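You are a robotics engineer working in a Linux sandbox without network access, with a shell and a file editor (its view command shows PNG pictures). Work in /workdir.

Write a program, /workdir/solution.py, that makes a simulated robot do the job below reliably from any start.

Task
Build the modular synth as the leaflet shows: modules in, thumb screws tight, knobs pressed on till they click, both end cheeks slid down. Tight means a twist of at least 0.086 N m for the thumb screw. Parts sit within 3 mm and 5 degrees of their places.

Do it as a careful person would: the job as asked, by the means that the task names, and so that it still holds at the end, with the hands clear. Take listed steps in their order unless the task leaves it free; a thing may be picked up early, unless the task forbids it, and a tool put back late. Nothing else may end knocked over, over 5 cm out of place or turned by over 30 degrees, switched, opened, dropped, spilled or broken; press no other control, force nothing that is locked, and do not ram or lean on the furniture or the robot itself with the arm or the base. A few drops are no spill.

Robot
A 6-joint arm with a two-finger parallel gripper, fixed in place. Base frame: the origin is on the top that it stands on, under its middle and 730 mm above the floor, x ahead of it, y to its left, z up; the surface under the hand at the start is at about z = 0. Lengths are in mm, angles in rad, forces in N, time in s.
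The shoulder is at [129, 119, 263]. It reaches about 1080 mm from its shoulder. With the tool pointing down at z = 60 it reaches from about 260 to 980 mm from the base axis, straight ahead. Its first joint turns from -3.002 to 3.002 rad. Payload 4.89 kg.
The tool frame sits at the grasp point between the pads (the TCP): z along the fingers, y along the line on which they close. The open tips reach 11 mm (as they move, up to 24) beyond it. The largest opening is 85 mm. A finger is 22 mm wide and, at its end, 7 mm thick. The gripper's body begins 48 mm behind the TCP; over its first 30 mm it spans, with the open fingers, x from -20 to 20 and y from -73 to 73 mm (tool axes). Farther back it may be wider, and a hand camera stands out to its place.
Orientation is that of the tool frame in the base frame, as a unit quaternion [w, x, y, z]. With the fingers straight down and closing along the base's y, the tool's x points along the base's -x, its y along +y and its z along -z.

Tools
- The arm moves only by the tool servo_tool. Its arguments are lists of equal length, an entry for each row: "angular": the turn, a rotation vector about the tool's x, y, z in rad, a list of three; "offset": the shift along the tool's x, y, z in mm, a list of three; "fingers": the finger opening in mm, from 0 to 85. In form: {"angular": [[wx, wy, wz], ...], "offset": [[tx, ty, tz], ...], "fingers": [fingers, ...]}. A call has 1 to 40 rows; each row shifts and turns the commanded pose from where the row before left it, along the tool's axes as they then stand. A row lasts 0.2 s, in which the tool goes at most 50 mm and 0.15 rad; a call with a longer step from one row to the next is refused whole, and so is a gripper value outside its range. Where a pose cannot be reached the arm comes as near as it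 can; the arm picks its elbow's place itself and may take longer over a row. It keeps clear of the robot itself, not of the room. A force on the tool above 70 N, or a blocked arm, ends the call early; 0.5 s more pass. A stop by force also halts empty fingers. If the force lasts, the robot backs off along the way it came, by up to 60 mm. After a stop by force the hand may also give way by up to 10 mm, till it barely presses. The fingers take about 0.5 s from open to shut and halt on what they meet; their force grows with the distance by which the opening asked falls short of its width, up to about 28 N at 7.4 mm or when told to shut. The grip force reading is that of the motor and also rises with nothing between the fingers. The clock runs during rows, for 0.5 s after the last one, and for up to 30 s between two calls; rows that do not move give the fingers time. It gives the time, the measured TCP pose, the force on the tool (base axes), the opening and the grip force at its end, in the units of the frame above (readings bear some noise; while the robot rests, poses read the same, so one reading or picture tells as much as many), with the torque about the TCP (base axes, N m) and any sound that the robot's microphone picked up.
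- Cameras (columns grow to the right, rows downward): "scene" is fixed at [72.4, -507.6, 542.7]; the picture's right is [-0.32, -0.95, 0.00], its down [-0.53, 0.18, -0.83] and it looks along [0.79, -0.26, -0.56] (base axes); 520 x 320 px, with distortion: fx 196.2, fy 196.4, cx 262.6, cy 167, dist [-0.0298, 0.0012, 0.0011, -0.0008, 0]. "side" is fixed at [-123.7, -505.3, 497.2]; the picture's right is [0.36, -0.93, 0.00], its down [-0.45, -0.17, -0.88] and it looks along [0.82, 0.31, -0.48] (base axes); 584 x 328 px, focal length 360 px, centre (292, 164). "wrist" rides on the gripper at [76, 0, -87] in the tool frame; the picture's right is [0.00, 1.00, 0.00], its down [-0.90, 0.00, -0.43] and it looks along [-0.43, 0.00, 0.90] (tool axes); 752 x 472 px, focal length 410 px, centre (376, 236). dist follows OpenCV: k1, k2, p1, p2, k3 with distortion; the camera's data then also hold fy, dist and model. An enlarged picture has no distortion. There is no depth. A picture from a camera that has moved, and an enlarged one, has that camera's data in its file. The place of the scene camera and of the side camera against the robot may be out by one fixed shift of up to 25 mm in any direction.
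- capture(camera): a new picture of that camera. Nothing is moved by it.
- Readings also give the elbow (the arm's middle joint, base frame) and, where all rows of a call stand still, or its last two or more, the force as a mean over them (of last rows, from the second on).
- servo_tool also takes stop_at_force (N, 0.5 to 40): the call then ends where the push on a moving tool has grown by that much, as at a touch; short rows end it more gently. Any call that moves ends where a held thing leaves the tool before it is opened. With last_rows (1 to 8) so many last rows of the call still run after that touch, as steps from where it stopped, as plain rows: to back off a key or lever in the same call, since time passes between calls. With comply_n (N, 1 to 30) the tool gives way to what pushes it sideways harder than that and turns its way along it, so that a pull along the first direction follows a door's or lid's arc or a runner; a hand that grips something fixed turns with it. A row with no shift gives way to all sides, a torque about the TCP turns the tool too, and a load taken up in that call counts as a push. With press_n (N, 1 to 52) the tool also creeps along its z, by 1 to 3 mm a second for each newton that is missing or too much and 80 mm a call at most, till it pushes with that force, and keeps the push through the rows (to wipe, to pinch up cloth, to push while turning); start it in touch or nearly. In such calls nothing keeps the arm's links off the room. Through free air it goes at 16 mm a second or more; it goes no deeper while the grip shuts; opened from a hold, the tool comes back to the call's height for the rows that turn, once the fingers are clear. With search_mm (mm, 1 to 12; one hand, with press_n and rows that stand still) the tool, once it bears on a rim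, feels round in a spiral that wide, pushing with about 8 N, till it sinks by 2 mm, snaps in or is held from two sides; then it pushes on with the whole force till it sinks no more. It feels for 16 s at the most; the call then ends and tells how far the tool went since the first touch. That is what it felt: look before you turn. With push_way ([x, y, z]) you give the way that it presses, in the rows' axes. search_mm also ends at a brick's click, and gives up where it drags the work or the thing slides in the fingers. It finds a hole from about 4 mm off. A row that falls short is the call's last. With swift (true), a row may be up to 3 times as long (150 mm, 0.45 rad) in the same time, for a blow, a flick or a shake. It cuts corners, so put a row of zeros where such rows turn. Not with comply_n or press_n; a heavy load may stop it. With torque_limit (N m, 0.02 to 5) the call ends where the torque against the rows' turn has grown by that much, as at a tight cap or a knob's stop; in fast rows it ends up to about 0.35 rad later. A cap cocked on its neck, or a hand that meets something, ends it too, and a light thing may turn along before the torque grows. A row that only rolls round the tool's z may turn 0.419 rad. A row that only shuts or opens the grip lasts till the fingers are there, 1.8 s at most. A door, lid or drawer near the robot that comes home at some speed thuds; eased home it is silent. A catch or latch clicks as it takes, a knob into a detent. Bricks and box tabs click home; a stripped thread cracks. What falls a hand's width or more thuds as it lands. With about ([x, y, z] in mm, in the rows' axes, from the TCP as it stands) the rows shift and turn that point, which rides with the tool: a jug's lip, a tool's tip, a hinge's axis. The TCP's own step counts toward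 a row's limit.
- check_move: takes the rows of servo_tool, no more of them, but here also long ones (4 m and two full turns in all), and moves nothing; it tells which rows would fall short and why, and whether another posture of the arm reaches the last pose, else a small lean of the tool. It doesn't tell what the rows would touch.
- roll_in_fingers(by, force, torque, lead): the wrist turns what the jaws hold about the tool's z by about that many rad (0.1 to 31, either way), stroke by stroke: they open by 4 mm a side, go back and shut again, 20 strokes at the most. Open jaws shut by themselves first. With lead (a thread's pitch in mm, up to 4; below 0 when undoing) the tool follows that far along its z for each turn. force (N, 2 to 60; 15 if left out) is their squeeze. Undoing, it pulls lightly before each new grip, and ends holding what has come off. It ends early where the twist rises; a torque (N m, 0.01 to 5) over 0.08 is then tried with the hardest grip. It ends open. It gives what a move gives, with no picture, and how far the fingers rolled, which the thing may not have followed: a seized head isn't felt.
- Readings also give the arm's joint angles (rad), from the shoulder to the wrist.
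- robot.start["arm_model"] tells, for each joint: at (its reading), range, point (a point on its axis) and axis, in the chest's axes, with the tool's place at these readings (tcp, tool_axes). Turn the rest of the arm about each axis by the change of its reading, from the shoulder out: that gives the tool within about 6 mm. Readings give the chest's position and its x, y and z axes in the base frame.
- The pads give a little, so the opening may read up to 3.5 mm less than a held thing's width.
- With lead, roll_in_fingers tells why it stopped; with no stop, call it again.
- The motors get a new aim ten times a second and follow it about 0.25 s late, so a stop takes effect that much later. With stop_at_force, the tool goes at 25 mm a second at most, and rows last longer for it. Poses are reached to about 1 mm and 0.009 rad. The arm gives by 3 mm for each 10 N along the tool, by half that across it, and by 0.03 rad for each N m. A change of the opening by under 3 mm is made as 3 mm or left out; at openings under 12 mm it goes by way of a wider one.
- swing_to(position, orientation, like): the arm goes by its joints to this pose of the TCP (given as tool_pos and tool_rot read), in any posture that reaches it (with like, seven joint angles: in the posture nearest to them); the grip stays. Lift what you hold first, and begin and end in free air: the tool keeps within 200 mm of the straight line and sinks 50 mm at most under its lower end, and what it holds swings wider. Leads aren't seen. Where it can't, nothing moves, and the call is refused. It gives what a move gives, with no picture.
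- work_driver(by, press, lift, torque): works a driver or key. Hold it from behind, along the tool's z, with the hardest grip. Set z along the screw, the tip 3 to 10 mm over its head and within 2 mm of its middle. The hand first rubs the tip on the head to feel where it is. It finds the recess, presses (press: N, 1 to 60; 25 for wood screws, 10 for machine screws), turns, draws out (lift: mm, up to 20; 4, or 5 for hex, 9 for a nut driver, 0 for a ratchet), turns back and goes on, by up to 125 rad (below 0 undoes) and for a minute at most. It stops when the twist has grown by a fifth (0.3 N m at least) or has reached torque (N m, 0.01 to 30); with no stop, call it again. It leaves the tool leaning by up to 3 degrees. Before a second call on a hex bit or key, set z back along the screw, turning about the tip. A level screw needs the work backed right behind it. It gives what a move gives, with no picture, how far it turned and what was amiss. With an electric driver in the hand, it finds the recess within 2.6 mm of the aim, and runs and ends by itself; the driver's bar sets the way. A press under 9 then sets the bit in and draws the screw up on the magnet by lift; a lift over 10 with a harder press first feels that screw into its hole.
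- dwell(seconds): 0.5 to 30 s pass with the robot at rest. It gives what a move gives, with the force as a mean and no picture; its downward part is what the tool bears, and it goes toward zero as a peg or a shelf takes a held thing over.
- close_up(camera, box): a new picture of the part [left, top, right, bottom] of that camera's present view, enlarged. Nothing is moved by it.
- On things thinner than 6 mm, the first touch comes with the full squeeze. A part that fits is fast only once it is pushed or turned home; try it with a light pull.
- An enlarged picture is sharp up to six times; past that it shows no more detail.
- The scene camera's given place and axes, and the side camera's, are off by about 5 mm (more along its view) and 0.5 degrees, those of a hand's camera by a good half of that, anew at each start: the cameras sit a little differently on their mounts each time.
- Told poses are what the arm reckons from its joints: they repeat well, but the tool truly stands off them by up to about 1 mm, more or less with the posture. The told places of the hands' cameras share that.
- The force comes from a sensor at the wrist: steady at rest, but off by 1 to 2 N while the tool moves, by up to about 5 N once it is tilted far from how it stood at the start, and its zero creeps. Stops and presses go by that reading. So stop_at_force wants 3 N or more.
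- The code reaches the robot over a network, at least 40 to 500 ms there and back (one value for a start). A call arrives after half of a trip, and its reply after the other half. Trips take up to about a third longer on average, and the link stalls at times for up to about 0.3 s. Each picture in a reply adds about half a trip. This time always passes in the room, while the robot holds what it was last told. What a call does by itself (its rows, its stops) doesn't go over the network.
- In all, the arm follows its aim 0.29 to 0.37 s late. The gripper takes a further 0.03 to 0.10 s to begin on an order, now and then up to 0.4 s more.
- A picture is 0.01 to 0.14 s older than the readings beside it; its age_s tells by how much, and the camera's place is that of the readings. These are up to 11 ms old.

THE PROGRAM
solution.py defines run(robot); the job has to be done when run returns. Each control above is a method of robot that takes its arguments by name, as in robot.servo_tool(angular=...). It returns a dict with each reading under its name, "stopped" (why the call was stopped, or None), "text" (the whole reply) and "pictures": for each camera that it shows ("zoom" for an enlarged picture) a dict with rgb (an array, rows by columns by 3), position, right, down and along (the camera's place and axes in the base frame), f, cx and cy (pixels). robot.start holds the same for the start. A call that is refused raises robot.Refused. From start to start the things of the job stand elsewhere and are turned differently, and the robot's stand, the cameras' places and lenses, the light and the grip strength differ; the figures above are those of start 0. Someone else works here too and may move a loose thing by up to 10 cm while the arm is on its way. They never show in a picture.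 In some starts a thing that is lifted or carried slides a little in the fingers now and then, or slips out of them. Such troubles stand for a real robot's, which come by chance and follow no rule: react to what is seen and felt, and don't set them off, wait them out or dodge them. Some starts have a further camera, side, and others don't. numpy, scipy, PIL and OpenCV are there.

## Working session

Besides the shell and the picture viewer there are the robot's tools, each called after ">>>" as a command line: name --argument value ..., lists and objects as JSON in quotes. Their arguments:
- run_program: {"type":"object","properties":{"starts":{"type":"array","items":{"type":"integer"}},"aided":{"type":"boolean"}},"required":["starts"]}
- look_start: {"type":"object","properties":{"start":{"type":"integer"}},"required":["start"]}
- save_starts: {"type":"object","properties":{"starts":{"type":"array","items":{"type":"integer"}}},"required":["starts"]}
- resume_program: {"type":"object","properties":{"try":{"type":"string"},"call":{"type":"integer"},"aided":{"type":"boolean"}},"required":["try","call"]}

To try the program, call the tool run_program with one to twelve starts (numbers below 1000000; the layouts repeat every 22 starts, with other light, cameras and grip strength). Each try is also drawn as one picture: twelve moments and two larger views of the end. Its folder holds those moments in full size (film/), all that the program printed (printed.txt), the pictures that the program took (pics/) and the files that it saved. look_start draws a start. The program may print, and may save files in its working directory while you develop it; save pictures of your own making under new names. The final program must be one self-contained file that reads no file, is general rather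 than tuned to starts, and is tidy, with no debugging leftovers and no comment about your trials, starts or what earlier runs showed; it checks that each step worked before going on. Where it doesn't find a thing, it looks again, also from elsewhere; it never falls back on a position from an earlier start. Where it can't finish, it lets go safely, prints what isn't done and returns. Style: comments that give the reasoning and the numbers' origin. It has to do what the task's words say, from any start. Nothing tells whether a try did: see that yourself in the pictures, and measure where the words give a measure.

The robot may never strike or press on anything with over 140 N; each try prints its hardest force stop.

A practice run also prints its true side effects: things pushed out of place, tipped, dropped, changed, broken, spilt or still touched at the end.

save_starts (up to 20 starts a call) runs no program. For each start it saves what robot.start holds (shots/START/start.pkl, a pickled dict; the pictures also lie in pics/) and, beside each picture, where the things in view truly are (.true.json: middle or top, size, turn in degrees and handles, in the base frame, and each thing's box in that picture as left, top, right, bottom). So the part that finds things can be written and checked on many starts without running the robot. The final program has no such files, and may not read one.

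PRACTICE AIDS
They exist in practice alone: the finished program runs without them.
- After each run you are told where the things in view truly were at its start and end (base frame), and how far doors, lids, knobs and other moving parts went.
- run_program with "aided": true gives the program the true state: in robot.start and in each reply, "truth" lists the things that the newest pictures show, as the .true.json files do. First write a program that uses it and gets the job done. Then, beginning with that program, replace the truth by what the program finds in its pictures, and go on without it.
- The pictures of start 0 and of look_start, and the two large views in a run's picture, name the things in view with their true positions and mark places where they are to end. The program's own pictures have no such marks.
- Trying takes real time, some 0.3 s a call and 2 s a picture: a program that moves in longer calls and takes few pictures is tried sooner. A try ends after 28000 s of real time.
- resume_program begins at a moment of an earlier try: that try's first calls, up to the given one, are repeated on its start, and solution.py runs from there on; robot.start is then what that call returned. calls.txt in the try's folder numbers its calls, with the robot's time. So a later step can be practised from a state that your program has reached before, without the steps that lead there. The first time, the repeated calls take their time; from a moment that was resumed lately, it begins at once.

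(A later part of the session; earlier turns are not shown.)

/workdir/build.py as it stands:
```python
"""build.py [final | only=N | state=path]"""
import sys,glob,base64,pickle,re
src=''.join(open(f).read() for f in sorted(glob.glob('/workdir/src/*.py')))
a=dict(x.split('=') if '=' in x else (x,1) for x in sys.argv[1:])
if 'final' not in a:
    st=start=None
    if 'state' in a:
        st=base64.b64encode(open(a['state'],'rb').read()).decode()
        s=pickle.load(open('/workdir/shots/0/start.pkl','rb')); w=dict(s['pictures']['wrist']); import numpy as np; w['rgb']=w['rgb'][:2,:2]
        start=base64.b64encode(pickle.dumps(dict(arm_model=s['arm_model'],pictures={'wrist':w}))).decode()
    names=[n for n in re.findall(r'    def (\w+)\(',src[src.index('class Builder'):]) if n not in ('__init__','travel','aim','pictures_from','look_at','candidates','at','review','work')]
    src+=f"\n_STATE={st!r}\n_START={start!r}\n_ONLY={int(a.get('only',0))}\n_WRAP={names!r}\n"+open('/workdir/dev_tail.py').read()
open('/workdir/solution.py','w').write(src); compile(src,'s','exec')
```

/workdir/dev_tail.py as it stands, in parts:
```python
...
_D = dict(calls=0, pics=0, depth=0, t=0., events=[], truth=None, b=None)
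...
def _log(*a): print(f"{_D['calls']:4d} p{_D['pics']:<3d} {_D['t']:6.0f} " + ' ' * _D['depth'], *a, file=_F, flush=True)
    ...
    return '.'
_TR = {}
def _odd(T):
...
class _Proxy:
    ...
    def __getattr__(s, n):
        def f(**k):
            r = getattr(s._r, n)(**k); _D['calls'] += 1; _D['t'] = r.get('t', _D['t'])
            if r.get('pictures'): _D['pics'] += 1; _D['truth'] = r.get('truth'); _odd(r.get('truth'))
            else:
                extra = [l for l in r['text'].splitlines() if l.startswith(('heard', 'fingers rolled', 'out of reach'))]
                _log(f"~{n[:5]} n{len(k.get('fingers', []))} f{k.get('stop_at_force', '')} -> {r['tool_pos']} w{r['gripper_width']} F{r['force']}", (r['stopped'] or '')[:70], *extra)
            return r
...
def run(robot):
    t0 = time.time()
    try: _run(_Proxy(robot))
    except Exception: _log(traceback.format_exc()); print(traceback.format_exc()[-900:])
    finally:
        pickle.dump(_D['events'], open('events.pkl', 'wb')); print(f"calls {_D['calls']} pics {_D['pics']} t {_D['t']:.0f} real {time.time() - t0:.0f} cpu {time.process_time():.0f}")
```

View /workdir/runs/021_start0/film.png

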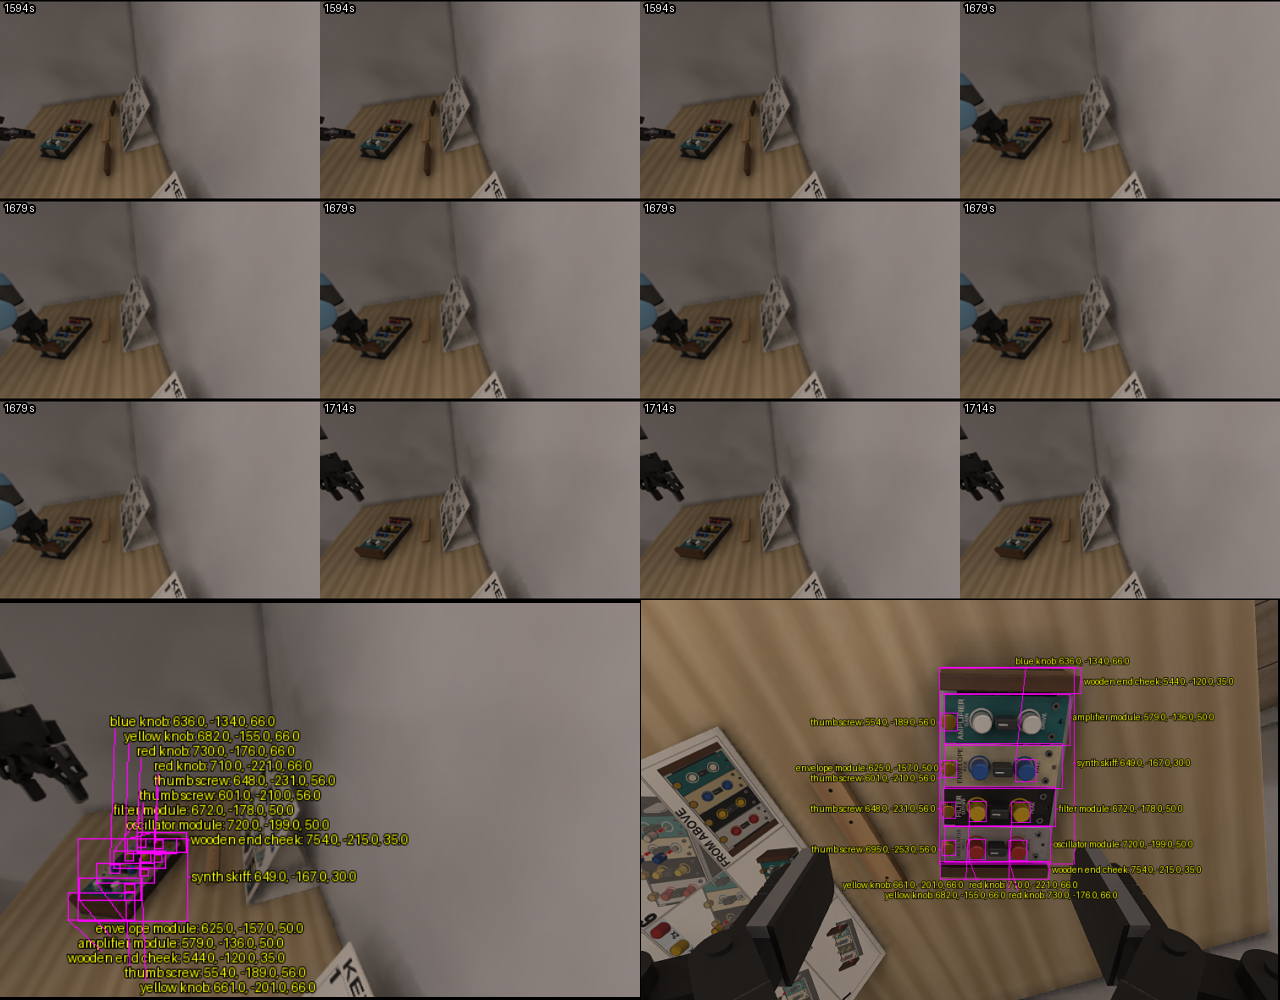

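```bash
cd /workdir && tail -45 runs/021_start0/log.txt | grep support | awk '{print $5}' | tr '\n' ' '; cat runs/021_start0/printed.txt
```

```text
0.81 0.81 0.81 The synth is built.
calls 57 pics 20 t 1714 real 205 cpu 7
```

```bash
cd /workdir && for d in runs/010_* runs/011_* runs/012*; do echo $d $(stat -c %y $d/calls.txt | cut -c12-19) $(stat -c %y $d/solution.py | cut -c12-19) $(ls -t $d/pics | tail -1 | xargs -I{} stat -c %y $d/pics/{} | cut -c12-19) $(ls -t $d/pics | head -1 | xargs -I{} stat -c %y $d/pics/{} | cut -c12-19) $(wc -l < $d/calls.txt) $(tail -1 $d/calls.txt); done; ls -lt --time-style=full-iso dev_collect.py data/log3.pkl | cut -c30-; df -h /workdir | tail -1; du -sh runs
```

```text
runs/010_start0 00:00:00 12:40:27 00:00:00 00:00:00 41 41 58.2 s close_up
runs/010_start1 00:00:00 12:40:27 00:00:00 00:00:00 28 28 50.8 s close_up
runs/010_start2 00:00:00 12:40:26 00:00:00 00:00:00 26 26 47.5 s close_up
runs/011_start10 00:00:00 12:46:34 00:00:00 00:00:00 64 64 121.0 s close_up
runs/011_start11 00:00:00 12:46:28 00:00:00 00:00:00 68 68 111.7 s close_up
runs/011_start12 00:00:00 12:46:32 00:00:00 00:00:00 68 68 123.2 s close_up
runs/011_start3 00:00:00 12:45:49 00:00:00 00:00:00 68 68 117.9 s close_up
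runs/011_start4 00:00:00 12:46:33 00:00:00 00:00:00 68 68 108.9 s close_up
runs/011_start5 00:00:00 12:45:51 00:00:00 00:00:00 66 66 102.2 s close_up
runs/011_start6 00:00:00 12:45:51 00:00:00 00:00:00 70 70 117.5 s close_up
runs/011_start7 00:00:00 12:45:51 00:00:00 00:00:00 64 64 117.8 s servo_tool
runs/011_start8 00:00:00 12:46:59 00:00:00 00:00:00 84 84 146.7 s servo_tool
runs/011_start9 00:00:00 12:46:55 00:00:00 00:00:00 64 64 91.9 s close_up
runs/012_start0 00:00:00 13:28:14 00:00:00 00:00:00 211 211 367.7 s close_up
9209 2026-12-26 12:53:22.053366671 +0000 data/log3.pkl
3491 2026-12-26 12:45:19.040912338 +0000 dev_collect.py
/dev/vda        252G  2.8G   79G   4% /
930M	runs
```

```bash
cd /workdir && python - <<'EOF'
s=open('/workdir/dev_tail.py').read()
s=s.replace("""cpu {time.process_time():.0f}")""","""cpu {time.process_time():.0f} from {time.strftime('%H:%M', time.gmtime(t0))}"); _log({k: round(v) for k, v in _REAL.items()})""")
s=s.replace("r = getattr(s._r, n)(**k); _D['calls'] += 1;","w0 = time.time(); r = getattr(s._r, n)(**k); _REAL[n] += time.time() - w0; _D['calls'] += 1;")
s=s.replace("_TR = {}","_TR = {}; _REAL = collections.Counter()")
open('/workdir/dev_tail.py','w').write(s)
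EOF
python build.py
```

```text
(no output)
```

>>> run_program --starts '[13,14,15,16,17,18,19,20]' --aided true

```text
start 13: the program ran to its end; ended at 1430 s after 482 calls; force stops 0; side effects: none; picture: runs/022_start13/film.png
truly, at the start (base frame, mm): synth skiff middle [677.0, -169.0, 30.0], turned 89.0 degrees; oscillator module middle [472.0, -282.0, 24.0], turned -177.0 degrees; filter module middle [989.0, -110.0, 24.0], turned -30.0 degrees; envelope module middle [314.0, -391.0, 24.0], turned -7.0 degrees; amplifier module middle [821.0, -117.0, 24.0], turned 148.0 degrees; wooden end cheek middle [938.0, -420.0, 28.0], turned -30.0 degrees; wooden end cheek middle [443.0, -379.0, 28.0], turned -95.0 degrees; thumb screw middle [853.0, -376.0, 8.0], turned -144.0 degrees; thumb screw middle [701.0, -421.0, 8.0], turned -12.0 degrees; thumb screw middle [567.0, -224.0, 8.0], turned -125.0 degrees; thumb screw middle [434.0, -181.0, 8.0], turned 178.0 degrees; red knob middle [1040.0, -252.0, 9.0], turned 71.0 degrees; red knob middle [537.0, -266.0, 9.0], turned 14.0 degrees; yellow knob middle [897.0, -255.0, 9.0], turned 13.0 degrees; yellow knob middle [531.0, -139.0, 9.0], turned 125.0 degrees; blue knob middle [789.0, -307.0, 9.0], turned -42.0 degrees
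truly, at the end (base frame, mm): synth skiff middle [675.0, -169.0, 30.0], turned 89.0 degrees; oscillator module middle [674.0, -246.0, 50.0], turned 89.0 degrees; filter module middle [675.0, -195.0, 50.0], turned 89.0 degrees; envelope module middle [677.0, -143.0, 50.0], turned 89.0 degrees; amplifier module middle [678.0, -92.0, 50.0], turned 89.0 degrees; wooden end cheek middle [938.0, -420.0, 28.0], turned -30.0 degrees; wooden end cheek middle [443.0, -379.0, 28.0], turned -95.0 degrees; thumb screw middle [587.0, -169.0, 12.0], turned 140.0 degrees; thumb screw middle [616.0, -193.0, 56.0], turned -173.0 degrees; thumb screw middle [615.0, -245.0, 56.0], turned 157.0 degrees; thumb screw middle [598.0, -195.0, 12.0], turned 75.0 degrees; red knob middle [1040.0, -252.0, 9.0], turned 71.0 degrees; red knob middle [537.0, -266.0, 9.0], turned 14.0 degrees; yellow knob middle [897.0, -255.0, 9.0], turned 13.0 degrees; yellow knob middle [531.0, -139.0, 9.0], turned 125.0 degrees; blue knob middle [789.0, -307.0, 9.0], turned -42.0 degrees
envelope module: the envelope left the fingers
envelope module: the fingers closed to 0 mm on the envelope, not to 12
thumb screw of the oscillator: the screw left the fingers
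thumb screw of the filter: the screw left the fingers
thumb screw of the envelope: no screw was found that the hand can get at
thumb screw of the envelope: no screw was found that the hand can get at
thumb screw of the envelope: no screw was found that the hand can get at
thumb screw of the envelope: no screw was found that the hand can get at
thumb screw of the envelope: no screw was found that the hand can get at
thumb screw of the envelope: no screw was found that the hand can get at
thumb screw of the envelope: no screw was found that the hand can get at
thumb screw of the envelope: no screw was found that the hand can get at
giving up on the thumb screw of the envelope
Not done: thumb screw of the envelope, thumb screw of the amplifier, rear red knob, front red knob, rear yellow knob, front yellow knob, rear blue knob, front blue knob, rear white knob, front white knob, left cheek, right cheek
calls 482 pics 192 t 1430 real 1869 cpu 198 from 16:33

start 14: the program ran to its end; ended at 1862 s after 599 calls; force stops 0; side effects: none; picture: runs/022_start14/film.png
truly, at the start (base frame, mm): synth skiff middle [483.0, -209.0, 30.0], turned 93.0 degrees; oscillator module middle [356.0, -246.0, 24.0], turned -2.0 degrees; filter module middle [901.0, -282.0, 24.0], turned 84.0 degrees; envelope module middle [260.0, -285.0, 24.0], turned 177.0 degrees; amplifier module middle [684.0, -149.0, 24.0], turned -40.0 degrees; wooden end cheek middle [749.0, -431.0, 28.0], turned -107.0 degrees; wooden end cheek middle [323.0, -435.0, 28.0], turned -87.0 degrees; thumb screw middle [734.0, -297.0, 8.0], turned 14.0 degrees; thumb screw middle [855.0, -413.0, 8.0], turned 1.0 degrees; thumb screw middle [426.0, -384.0, 8.0], turned 16.0 degrees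; thumb screw middle [382.0, -393.0, 8.0], turned 87.0 degrees; red knob middle [929.0, -522.0, 9.0], turned -169.0 degrees; red knob middle [243.0, -387.0, 9.0], turned -168.0 degrees; yellow knob middle [784.0, -367.0, 9.0], turned 36.0 degrees; yellow knob middle [419.0, -461.0, 9.0], turned 10.0 degrees; blue knob middle [917.0, -188.0, 9.0], turned 27.0 degrees
truly, at the end (base frame, mm): synth skiff middle [479.0, -207.0, 30.0], turned 91.0 degrees; oscillator module middle [481.0, -284.0, 50.0], turned 91.0 degrees; filter module middle [480.0, -233.0, 50.0], turned 91.0 degrees; envelope module middle [478.0, -181.0, 50.0], turned 92.0 degrees; amplifier module middle [476.0, -130.0, 50.0], turned 92.0 degrees; wooden end cheek middle [482.0, -322.0, 35.0], turned -88.0 degrees; wooden end cheek middle [476.0, -92.0, 35.0], turned 91.0 degrees; thumb screw middle [418.0, -132.0, 56.0], turned 130.0 degrees; thumb screw middle [419.0, -183.0, 56.0], turned 97.0 degrees; thumb screw middle [422.0, -286.0, 56.0], turned 109.0 degrees; thumb screw middle [421.0, -234.0, 56.0], turned -135.0 degrees; red knob middle [456.0, -285.0, 66.0], turned 43.0 degrees; red knob middle [506.0, -284.0, 66.0], turned 61.0 degrees; yellow knob middle [505.0, -232.0, 66.0], turned 114.0 degrees; yellow knob middle [455.0, -234.0, 66.0], turned 70.0 degrees; blue knob middle [453.0, -182.0, 66.0], turned 44.0 degrees
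thumb screw of the envelope: the thumb screw of the envelope is not in its place
thumb screw of the envelope: the screw's tip met something 4 mm above the panel
thumb screw of the amplifier: no screw was found that the hand can get at
The synth is built.
calls 599 pics 192 t 1862 real 2731 cpu 102 from 16:33

start 15: the program ran to its end; ended at 2008 s after 586 calls; force stops 0; side effects: none; picture: runs/022_start15/film.png
truly, at the start (base frame, mm): synth skiff middle [636.0, -126.0, 30.0], turned 176.0 degrees; oscillator module middle [359.0, -149.0, 24.0], turned -11.0 degrees; filter module middle [855.0, -281.0, 24.0], turned 170.0 degrees; envelope module middle [361.0, -303.0, 24.0], turned 114.0 degrees; amplifier module middle [846.0, -68.0, 24.0], turned -168.0 degrees; wooden end cheek middle [835.0, -388.0, 28.0], turned -90.0 degrees; wooden end cheek middle [368.0, -399.0, 28.0], turned -95.0 degrees; thumb screw middle [864.0, -451.0, 8.0], turned -16.0 degrees; thumb screw middle [628.0, -321.0, 8.0], turned -19.0 degrees; thumb screw middle [561.0, -252.0, 8.0], turned -82.0 degrees; thumb screw middle [338.0, -527.0, 8.0], turned -85.0 degrees; red knob middle [944.0, -371.0, 9.0], turned -118.0 degrees; red knob middle [257.0, -442.0, 9.0], turned -161.0 degrees; yellow knob middle [964.0, -314.0, 9.0], turned 4.0 degrees; yellow knob middle [467.0, -396.0, 9.0], turned -38.0 degrees; blue knob middle [922.0, -493.0, 9.0], turned -87.0 degrees
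truly, at the end (base frame, mm): synth skiff middle [635.0, -126.0, 30.0], turned 176.0 degrees; oscillator module middle [712.0, -131.0, 50.0], turned 176.0 degrees; filter module middle [661.0, -128.0, 50.0], turned 176.0 degrees; envelope module middle [610.0, -125.0, 50.0], turned 176.0 degrees; amplifier module middle [558.0, -120.0, 50.0], turned 176.0 degrees; wooden end cheek middle [750.0, -134.0, 35.0], turned -4.0 degrees; wooden end cheek middle [519.0, -117.0, 35.0], turned 176.0 degrees; thumb screw middle [708.0, -191.0, 56.0], turned -133.0 degrees; thumb screw middle [554.0, -179.0, 56.0], turned -159.0 degrees; thumb screw middle [656.0, -187.0, 56.0], turned -119.0 degrees; thumb screw middle [605.0, -183.0, 56.0], turned -142.0 degrees; red knob middle [714.0, -106.0, 66.0], turned 163.0 degrees; red knob middle [710.0, -156.0, 66.0], turned 105.0 degrees; yellow knob middle [659.0, -152.0, 66.0], turned -61.0 degrees; yellow knob middle [663.0, -103.0, 66.0], turned -106.0 degrees; blue knob middle [608.0, -150.0, 66.0], turned -136.0 degrees
filter module: the filter left the fingers
thumb screw of the amplifier: the screw is no longer where it was
The synth is built.
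calls 586 pics 188 t 2008 real 2867 cpu 93 from 16:33

start 16: the program ran to its end; ended at 995 s after 354 calls; force stops 0; side effects: none; picture: runs/022_start16/film.png
truly, at the start (base frame, mm): synth skiff middle [626.0, -200.0, 30.0], turned -101.0 degrees; oscillator module middle [412.0, -261.0, 24.0], turned -162.0 degrees; filter module middle [953.0, -298.0, 24.0], turned -103.0 degrees; envelope module middle [305.0, -188.0, 24.0], turned -169.0 degrees; amplifier module middle [783.0, -132.0, 24.0], turned 157.0 degrees; wooden end cheek middle [844.0, -432.0, 28.0], turned -86.0 degrees; wooden end cheek middle [392.0, -360.0, 28.0], turned -91.0 degrees; thumb screw middle [804.0, -352.0, 8.0], turned 147.0 degrees; thumb screw middle [953.0, -368.0, 8.0], turned -68.0 degrees; thumb screw middle [349.0, -407.0, 8.0], turned 50.0 degrees; thumb screw middle [411.0, -445.0, 8.0], turned -135.0 degrees; red knob middle [621.0, -368.0, 9.0], turned 95.0 degrees; red knob middle [296.0, -398.0, 9.0], turned -155.0 degrees; yellow knob middle [979.0, -512.0, 9.0], turned 138.0 degrees; yellow knob middle [341.0, -458.0, 9.0], turned -19.0 degrees; blue knob middle [735.0, -438.0, 9.0], turned -94.0 degrees
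truly, at the end (base frame, mm): synth skiff middle [626.0, -199.0, 30.0], turned -101.0 degrees; oscillator module middle [641.0, -124.0, 50.0], turned -101.0 degrees; filter module middle [632.0, -174.0, 50.0], turned -101.0 degrees; envelope module middle [622.0, -225.0, 50.0], turned -101.0 degrees; amplifier module middle [612.0, -276.0, 50.0], turned -101.0 degrees; wooden end cheek middle [844.0, -432.0, 28.0], turned -86.0 degrees; wooden end cheek middle [392.0, -352.0, 28.0], turned -82.0 degrees; thumb screw middle [699.0, -135.0, 56.0], turned 113.0 degrees; thumb screw middle [422.0, -41.0, 8.0], turned -14.0 degrees; thumb screw middle [483.0, -158.0, 12.0], turned -4.0 degrees; thumb screw middle [689.0, -185.0, 56.0], turned 33.0 degrees; red knob middle [621.0, -368.0, 9.0], turned 95.0 degrees; red knob middle [296.0, -398.0, 9.0], turned -155.0 degrees; yellow knob middle [979.0, -512.0, 9.0], turned 138.0 degrees; yellow knob middle [341.0, -458.0, 9.0], turned -19.0 degrees; blue knob middle [735.0, -438.0, 9.0], turned -94.0 degrees
envelope module: the envelope left the fingers
envelope module: the envelope left the fingers
thumb screw of the oscillator: the screw left the fingers
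thumb screw of the oscillator: the screw left the fingers
thumb screw of the filter: the fingers closed to 14 mm on the screw, not to 24
thumb screw of the envelope: there is no free way for the arm
thumb screw of the envelope: there is no free way for the arm
thumb screw of the envelope: there is no free way for the arm
thumb screw of the envelope: there is no free way for the arm
thumb screw of the envelope: there is no free way for the arm
thumb screw of the envelope: there is no free way for the arm
thumb screw of the envelope: there is no free way for the arm
thumb screw of the envelope: there is no free way for the arm
giving up on the thumb screw of the envelope
there is no free way for the arm
Not done: thumb screw of the envelope, thumb screw of the amplifier, rear red knob, front red knob, rear yellow knob, front yellow knob, rear blue knob, front blue knob, rear white knob, front white knob, left cheek, right cheek
calls 354 pics 122 t 995 real 1386 cpu 110 from 16:33

start 17: the program ran to its end; ended at 1719 s after 579 calls; force stops 0; side effects: none; picture: runs/022_start17/film.png
truly, at the start (base frame, mm): synth skiff middle [555.0, -200.0, 30.0], turned 93.0 degrees; oscillator module middle [410.0, -193.0, 24.0], turned -152.0 degrees; filter module middle [928.0, -371.0, 24.0], turned 164.0 degrees; envelope module middle [261.0, -207.0, 24.0], turned -1.0 degrees; amplifier module middle [755.0, -147.0, 24.0], turned 176.0 degrees; wooden end cheek middle [765.0, -332.0, 28.0], turned -123.0 degrees; wooden end cheek middle [318.0, -414.0, 28.0], turned -83.0 degrees; thumb screw middle [673.0, -322.0, 8.0], turned -61.0 degrees; thumb screw middle [512.0, -364.0, 8.0], turned 125.0 degrees; thumb screw middle [327.0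, -301.0, 8.0], turned 49.0 degrees; red knob middle [828.0, -99.0, 9.0], turned -58.0 degrees; red knob middle [267.0, -351.0, 9.0], turned -31.0 degrees; yellow knob middle [736.0, -412.0, 9.0], turned -87.0 degrees; yellow knob middle [331.0, -346.0, 9.0], turned -5.0 degrees; blue knob middle [854.0, -303.0, 9.0], turned -176.0 degrees; blue knob middle [211.0, -522.0, 9.0], turned -73.0 degrees
truly, at the end (base frame, mm): synth skiff middle [550.0, -199.0, 30.0], turned 91.0 degrees; oscillator module middle [552.0, -277.0, 50.0], turned 91.0 degrees; filter module middle [550.0, -225.0, 50.0], turned 91.0 degrees; envelope module middle [549.0, -173.0, 50.0], turned 91.0 degrees; amplifier module middle [549.0, -122.0, 50.0], turned 91.0 degrees; wooden end cheek middle [553.0, -315.0, 35.0], turned -89.0 degrees; wooden end cheek middle [547.0, -84.0, 35.0], turned 91.0 degrees; thumb screw middle [493.0, -277.0, 56.0], turned 156.0 degrees; thumb screw middle [489.0, -123.0, 56.0], turned 134.0 degrees; thumb screw middle [490.0, -175.0, 56.0], turned 122.0 degrees; thumb screw middle [491.0, -226.0, 56.0], turned 97.0 degrees; red knob middle [527.0, -277.0, 66.0], turned -41.0 degrees; red knob middle [577.0, -276.0, 66.0], turned -152.0 degrees; yellow knob middle [525.0, -225.0, 66.0], turned -41.0 degrees; yellow knob middle [575.0, -225.0, 66.0], turned 70.0 degrees; blue knob middle [524.0, -174.0, 66.0], turned -173.0 degrees
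thumb screw of the oscillator: there is no free way for the arm
The synth is built.
calls 579 pics 182 t 1719 real 2587 cpu 83 from 16:33

start 18: the program ran to its end; ended at 587 s after 237 calls; force stops 0; side effects: none; picture: runs/022_start18/film.png
truly, at the start (base frame, mm): synth skiff middle [610.0, -233.0, 30.0], turned 180.0 degrees; oscillator module middle [518.0, -63.0, 24.0], turned -22.0 degrees; filter module middle [771.0, -12.0, 24.0], turned -144.0 degrees; envelope module middle [407.0, -150.0, 24.0], turned -4.0 degrees; amplifier module middle [869.0, -292.0, 24.0], turned -168.0 degrees; wooden end cheek middle [819.0, -401.0, 28.0], turned -95.0 degrees; wooden end cheek middle [382.0, -324.0, 28.0], turned 5.0 degrees; thumb screw middle [768.0, -133.0, 8.0], turned -107.0 degrees; thumb screw middle [663.0, -127.0, 8.0], turned 177.0 degrees; thumb screw middle [444.0, -322.0, 8.0], turned 16.0 degrees; red knob middle [775.0, -198.0, 9.0], turned -166.0 degrees; red knob middle [356.0, -429.0, 9.0], turned 8.0 degrees; yellow knob middle [668.0, -419.0, 9.0], turned 148.0 degrees; yellow knob middle [309.0, -367.0, 9.0], turned 76.0 degrees; blue knob middle [776.0, -262.0, 9.0], turned -14.0 degrees; blue knob middle [301.0, -215.0, 9.0], turned -75.0 degrees
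truly, at the end (base frame, mm): synth skiff middle [610.0, -233.0, 30.0], turned -180.0 degrees; oscillator module middle [688.0, -232.0, 50.0], turned -180.0 degrees; filter module middle [637.0, -232.0, 50.0], turned -180.0 degrees; envelope module middle [585.0, -232.0, 50.0], turned -180.0 degrees; amplifier module middle [786.0, -309.0, 21.0], turned 6.0 degrees; wooden end cheek middle [819.0, -401.0, 28.0], turned -95.0 degrees; wooden end cheek middle [382.0, -324.0, 28.0], turned 5.0 degrees; thumb screw middle [768.0, -133.0, 8.0], turned -107.0 degrees; thumb screw middle [914.0, -509.0, 8.0], turned 18.0 degrees; thumb screw middle [663.0, -127.0, 8.0], turned 177.0 degrees; thumb screw middle [444.0, -322.0, 8.0], turned 16.0 degrees; red knob middle [775.0, -198.0, 9.0], turned -166.0 degrees; red knob middle [356.0, -429.0, 9.0], turned 8.0 degrees; yellow knob middle [668.0, -419.0, 9.0], turned 148.0 degrees; yellow knob middle [309.0, -367.0, 9.0], turned 76.0 degrees; blue knob middle [762.0, -264.0, 9.0], turned -15.0 degrees
amplifier module: the amplifier left the fingers
amplifier module: no amplifier was found that the hand can get at
amplifier module: no amplifier was found that the hand can get at
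amplifier module: no amplifier was found that the hand can get at
amplifier module: no amplifier was found that the hand can get at
amplifier module: no amplifier was found that the hand can get at
amplifier module: no amplifier was found that the hand can get at
amplifier module: no amplifier was found that the hand can get at
giving up on the amplifier module
Not done: amplifier module, thumb screw of the oscillator, thumb screw of the filter, thumb screw of the envelope, thumb screw of the amplifier, rear red knob, front red knob, rear yellow knob, front yellow knob, rear blue knob, front blue knob, rear white knob, front white knob, left cheek, right cheek
calls 237 pics 103 t 587 real 717 cpu 97 from 16:33

start 19: the program ran to its end; ended at 2645 s after 1248 calls; force stops 0; side effects: none; picture: runs/022_start19/film.png
truly, at the start (base frame, mm): synth skiff middle [568.0, -306.0, 30.0], turned -178.0 degrees; oscillator module middle [389.0, -243.0, 24.0], turned 179.0 degrees; filter module middle [895.0, -229.0, 24.0], turned 49.0 degrees; envelope module middle [256.0, -184.0, 24.0], turned -167.0 degrees; amplifier module middle [773.0, -155.0, 24.0], turned -16.0 degrees; wooden end cheek middle [841.0, -502.0, 28.0], turned 3.0 degrees; wooden end cheek middle [289.0, -389.0, 28.0], turned -87.0 degrees; thumb screw middle [723.0, -263.0, 8.0], turned 75.0 degrees; thumb screw middle [779.0, -351.0, 8.0], turned 60.0 degrees; thumb screw middle [403.0, -434.0, 8.0], turned -63.0 degrees; thumb screw middle [372.0, -58.0, 8.0], turned 59.0 degrees; red knob middle [773.0, -429.0, 9.0], turned 89.0 degrees; red knob middle [285.0, -439.0, 9.0], turned -56.0 degrees; yellow knob middle [393.0, -357.0, 9.0], turned -142.0 degrees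; blue knob middle [626.0, -138.0, 9.0], turned 53.0 degrees; blue knob middle [549.0, -135.0, 9.0], turned -36.0 degrees
truly, at the end (base frame, mm): synth skiff middle [567.0, -307.0, 30.0], turned -178.0 degrees; oscillator module middle [644.0, -304.0, 50.0], turned -179.0 degrees; filter module middle [592.0, -306.0, 50.0], turned -179.0 degrees; envelope module middle [541.0, -308.0, 50.0], turned -179.0 degrees; amplifier module middle [490.0, -308.0, 50.0], turned -179.0 degrees; wooden end cheek middle [841.0, -502.0, 28.0], turned 3.0 degrees; wooden end cheek middle [289.0, -389.0, 28.0], turned -87.0 degrees; thumb screw middle [492.0, -368.0, 56.0], turned 87.0 degrees; thumb screw middle [543.0, -366.0, 56.0], turned 107.0 degrees; thumb screw middle [594.0, -365.0, 56.0], turned -116.0 degrees; thumb screw middle [646.0, -363.0, 56.0], turned 173.0 degrees; red knob middle [645.0, -329.0, 66.0], turned 45.0 degrees; red knob middle [644.0, -279.0, 66.0], turned -84.0 degrees; yellow knob middle [592.0, -281.0, 66.0], turned 80.0 degrees; yellow knob middle [593.0, -331.0, 66.0], turned -141.0 degrees; blue knob middle [664.0, -40.0, 9.0], turned -17.0 degrees
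thumb screw of the oscillator: the screw's tip met something 4 mm above the panel
thumb screw of the filter: there is no free way for the arm
thumb screw of the filter: there is no free way for the arm
thumb screw of the envelope: there is no free way for the arm
thumb screw of the envelope: there is no free way for the arm
thumb screw of the envelope: there is no free way for the arm
front yellow knob: no yellow knob was found that the hand can get at
rear blue knob: the rear blue knob does not go in
rear blue knob: the rear blue knob does not go in
rear blue knob: the rear blue knob does not go in
rear blue knob: the rear blue knob does not go in
rear blue knob: the rear blue knob does not go in
rear blue knob: the rear blue knob does not go in
rear blue knob: the rear blue knob does not go in
rear blue knob: the rear blue knob does not go in
giving up on the rear blue knob
Not done: rear blue knob, front blue knob, rear white knob, front white knob, left cheek, right cheek
calls 1248 pics 437 t 2645 real 4150 cpu 231 from 16:33

start 20: the program ran to its end; ended at 1760 s after 631 calls; force stops 0; side effects: none; picture: runs/022_start20/film.png
truly, at the start (base frame, mm): synth skiff middle [572.0, -230.0, 30.0], turned -178.0 degrees; oscillator module middle [372.0, -163.0, 24.0], turned -167.0 degrees; filter module middle [890.0, -89.0, 24.0], turned -180.0 degrees; envelope module middle [255.0, -139.0, 24.0], turned -163.0 degrees; amplifier module middle [704.0, -44.0, 24.0], turned 171.0 degrees; wooden end cheek middle [903.0, -304.0, 28.0], turned 92.0 degrees; wooden end cheek middle [335.0, -388.0, 28.0], turned -90.0 degrees; thumb screw middle [782.0, -346.0, 8.0], turned -89.0 degrees; thumb screw middle [846.0, -391.0,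 8.0], turned -22.0 degrees; thumb screw middle [362.0, -344.0, 8.0], turned 80.0 degrees; thumb screw middle [612.0, -106.0, 8.0], turned 73.0 degrees; red knob middle [742.0, -390.0, 9.0], turned 0.0 degrees; red knob middle [376.0, -273.0, 9.0], turned 34.0 degrees; yellow knob middle [710.0, -342.0, 9.0], turned 27.0 degrees; yellow knob middle [406.0, -346.0, 9.0], turned 91.0 degrees; blue knob middle [905.0, -200.0, 9.0], turned 123.0 degrees
truly, at the end (base frame, mm): synth skiff middle [571.0, -229.0, 30.0], turned -179.0 degrees; oscillator module middle [649.0, -227.0, 50.0], turned -179.0 degrees; filter module middle [598.0, -228.0, 50.0], turned -179.0 degrees; envelope module middle [546.0, -230.0, 50.0], turned -179.0 degrees; amplifier module middle [495.0, -230.0, 50.0], turned -179.0 degrees; wooden end cheek middle [686.0, -227.0, 35.0], turned 1.0 degrees; wooden end cheek middle [456.0, -231.0, 35.0], turned -179.0 degrees; thumb screw middle [546.0, -288.0, 56.0], turned -98.0 degrees; thumb screw middle [598.0, -287.0, 56.0], turned -105.0 degrees; thumb screw middle [649.0, -287.0, 56.0], turned -114.0 degrees; thumb screw middle [495.0, -289.0, 56.0], turned 80.0 degrees; red knob middle [649.0, -252.0, 66.0], turned -43.0 degrees; red knob middle [649.0, -202.0, 66.0], turned 5.0 degrees; yellow knob middle [597.0, -203.0, 66.0], turned -22.0 degrees; yellow knob middle [598.0, -253.0, 66.0], turned 92.0 degrees; blue knob middle [547.0, -255.0, 66.0], turned 50.0 degrees
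thumb screw of the filter: the screw does not sit in the fingers as it should
thumb screw of the amplifier: there is no free way for the arm
rear yellow knob: the yellow knob left the fingers
The synth is built.
calls 631 pics 206 t 1760 real 2643 cpu 92 from 16:33
```

```bash
cd /workdir && ls && wc -l src/*.py dev_tail.py
```

```text
base.py
build.py
c0.npy
data
dev_collect.py
dev_tail.py
dv.py
e1.py
ed.py
ev.py
geo0.py
lg.sh
mont.py
p.py
pics
runs
shots
solution.py
src
start0
t1.py
t10.py
t11.py
t2.py
t3.py
t4.py
t5.py
t6.py
t7.py
t8.py
t9.py
tools_truth.py
v
x1.py
x2.py
x3.py
x4.py
   140 src/10_geometry.py
   235 src/20_shapes.py
   255 src/30_fit.py
   262 src/40_survey.py
   339 src/50_plan.py
    95 src/60_arm.py
   484 src/70_job.py
   128 dev_tail.py
  1938 total
```

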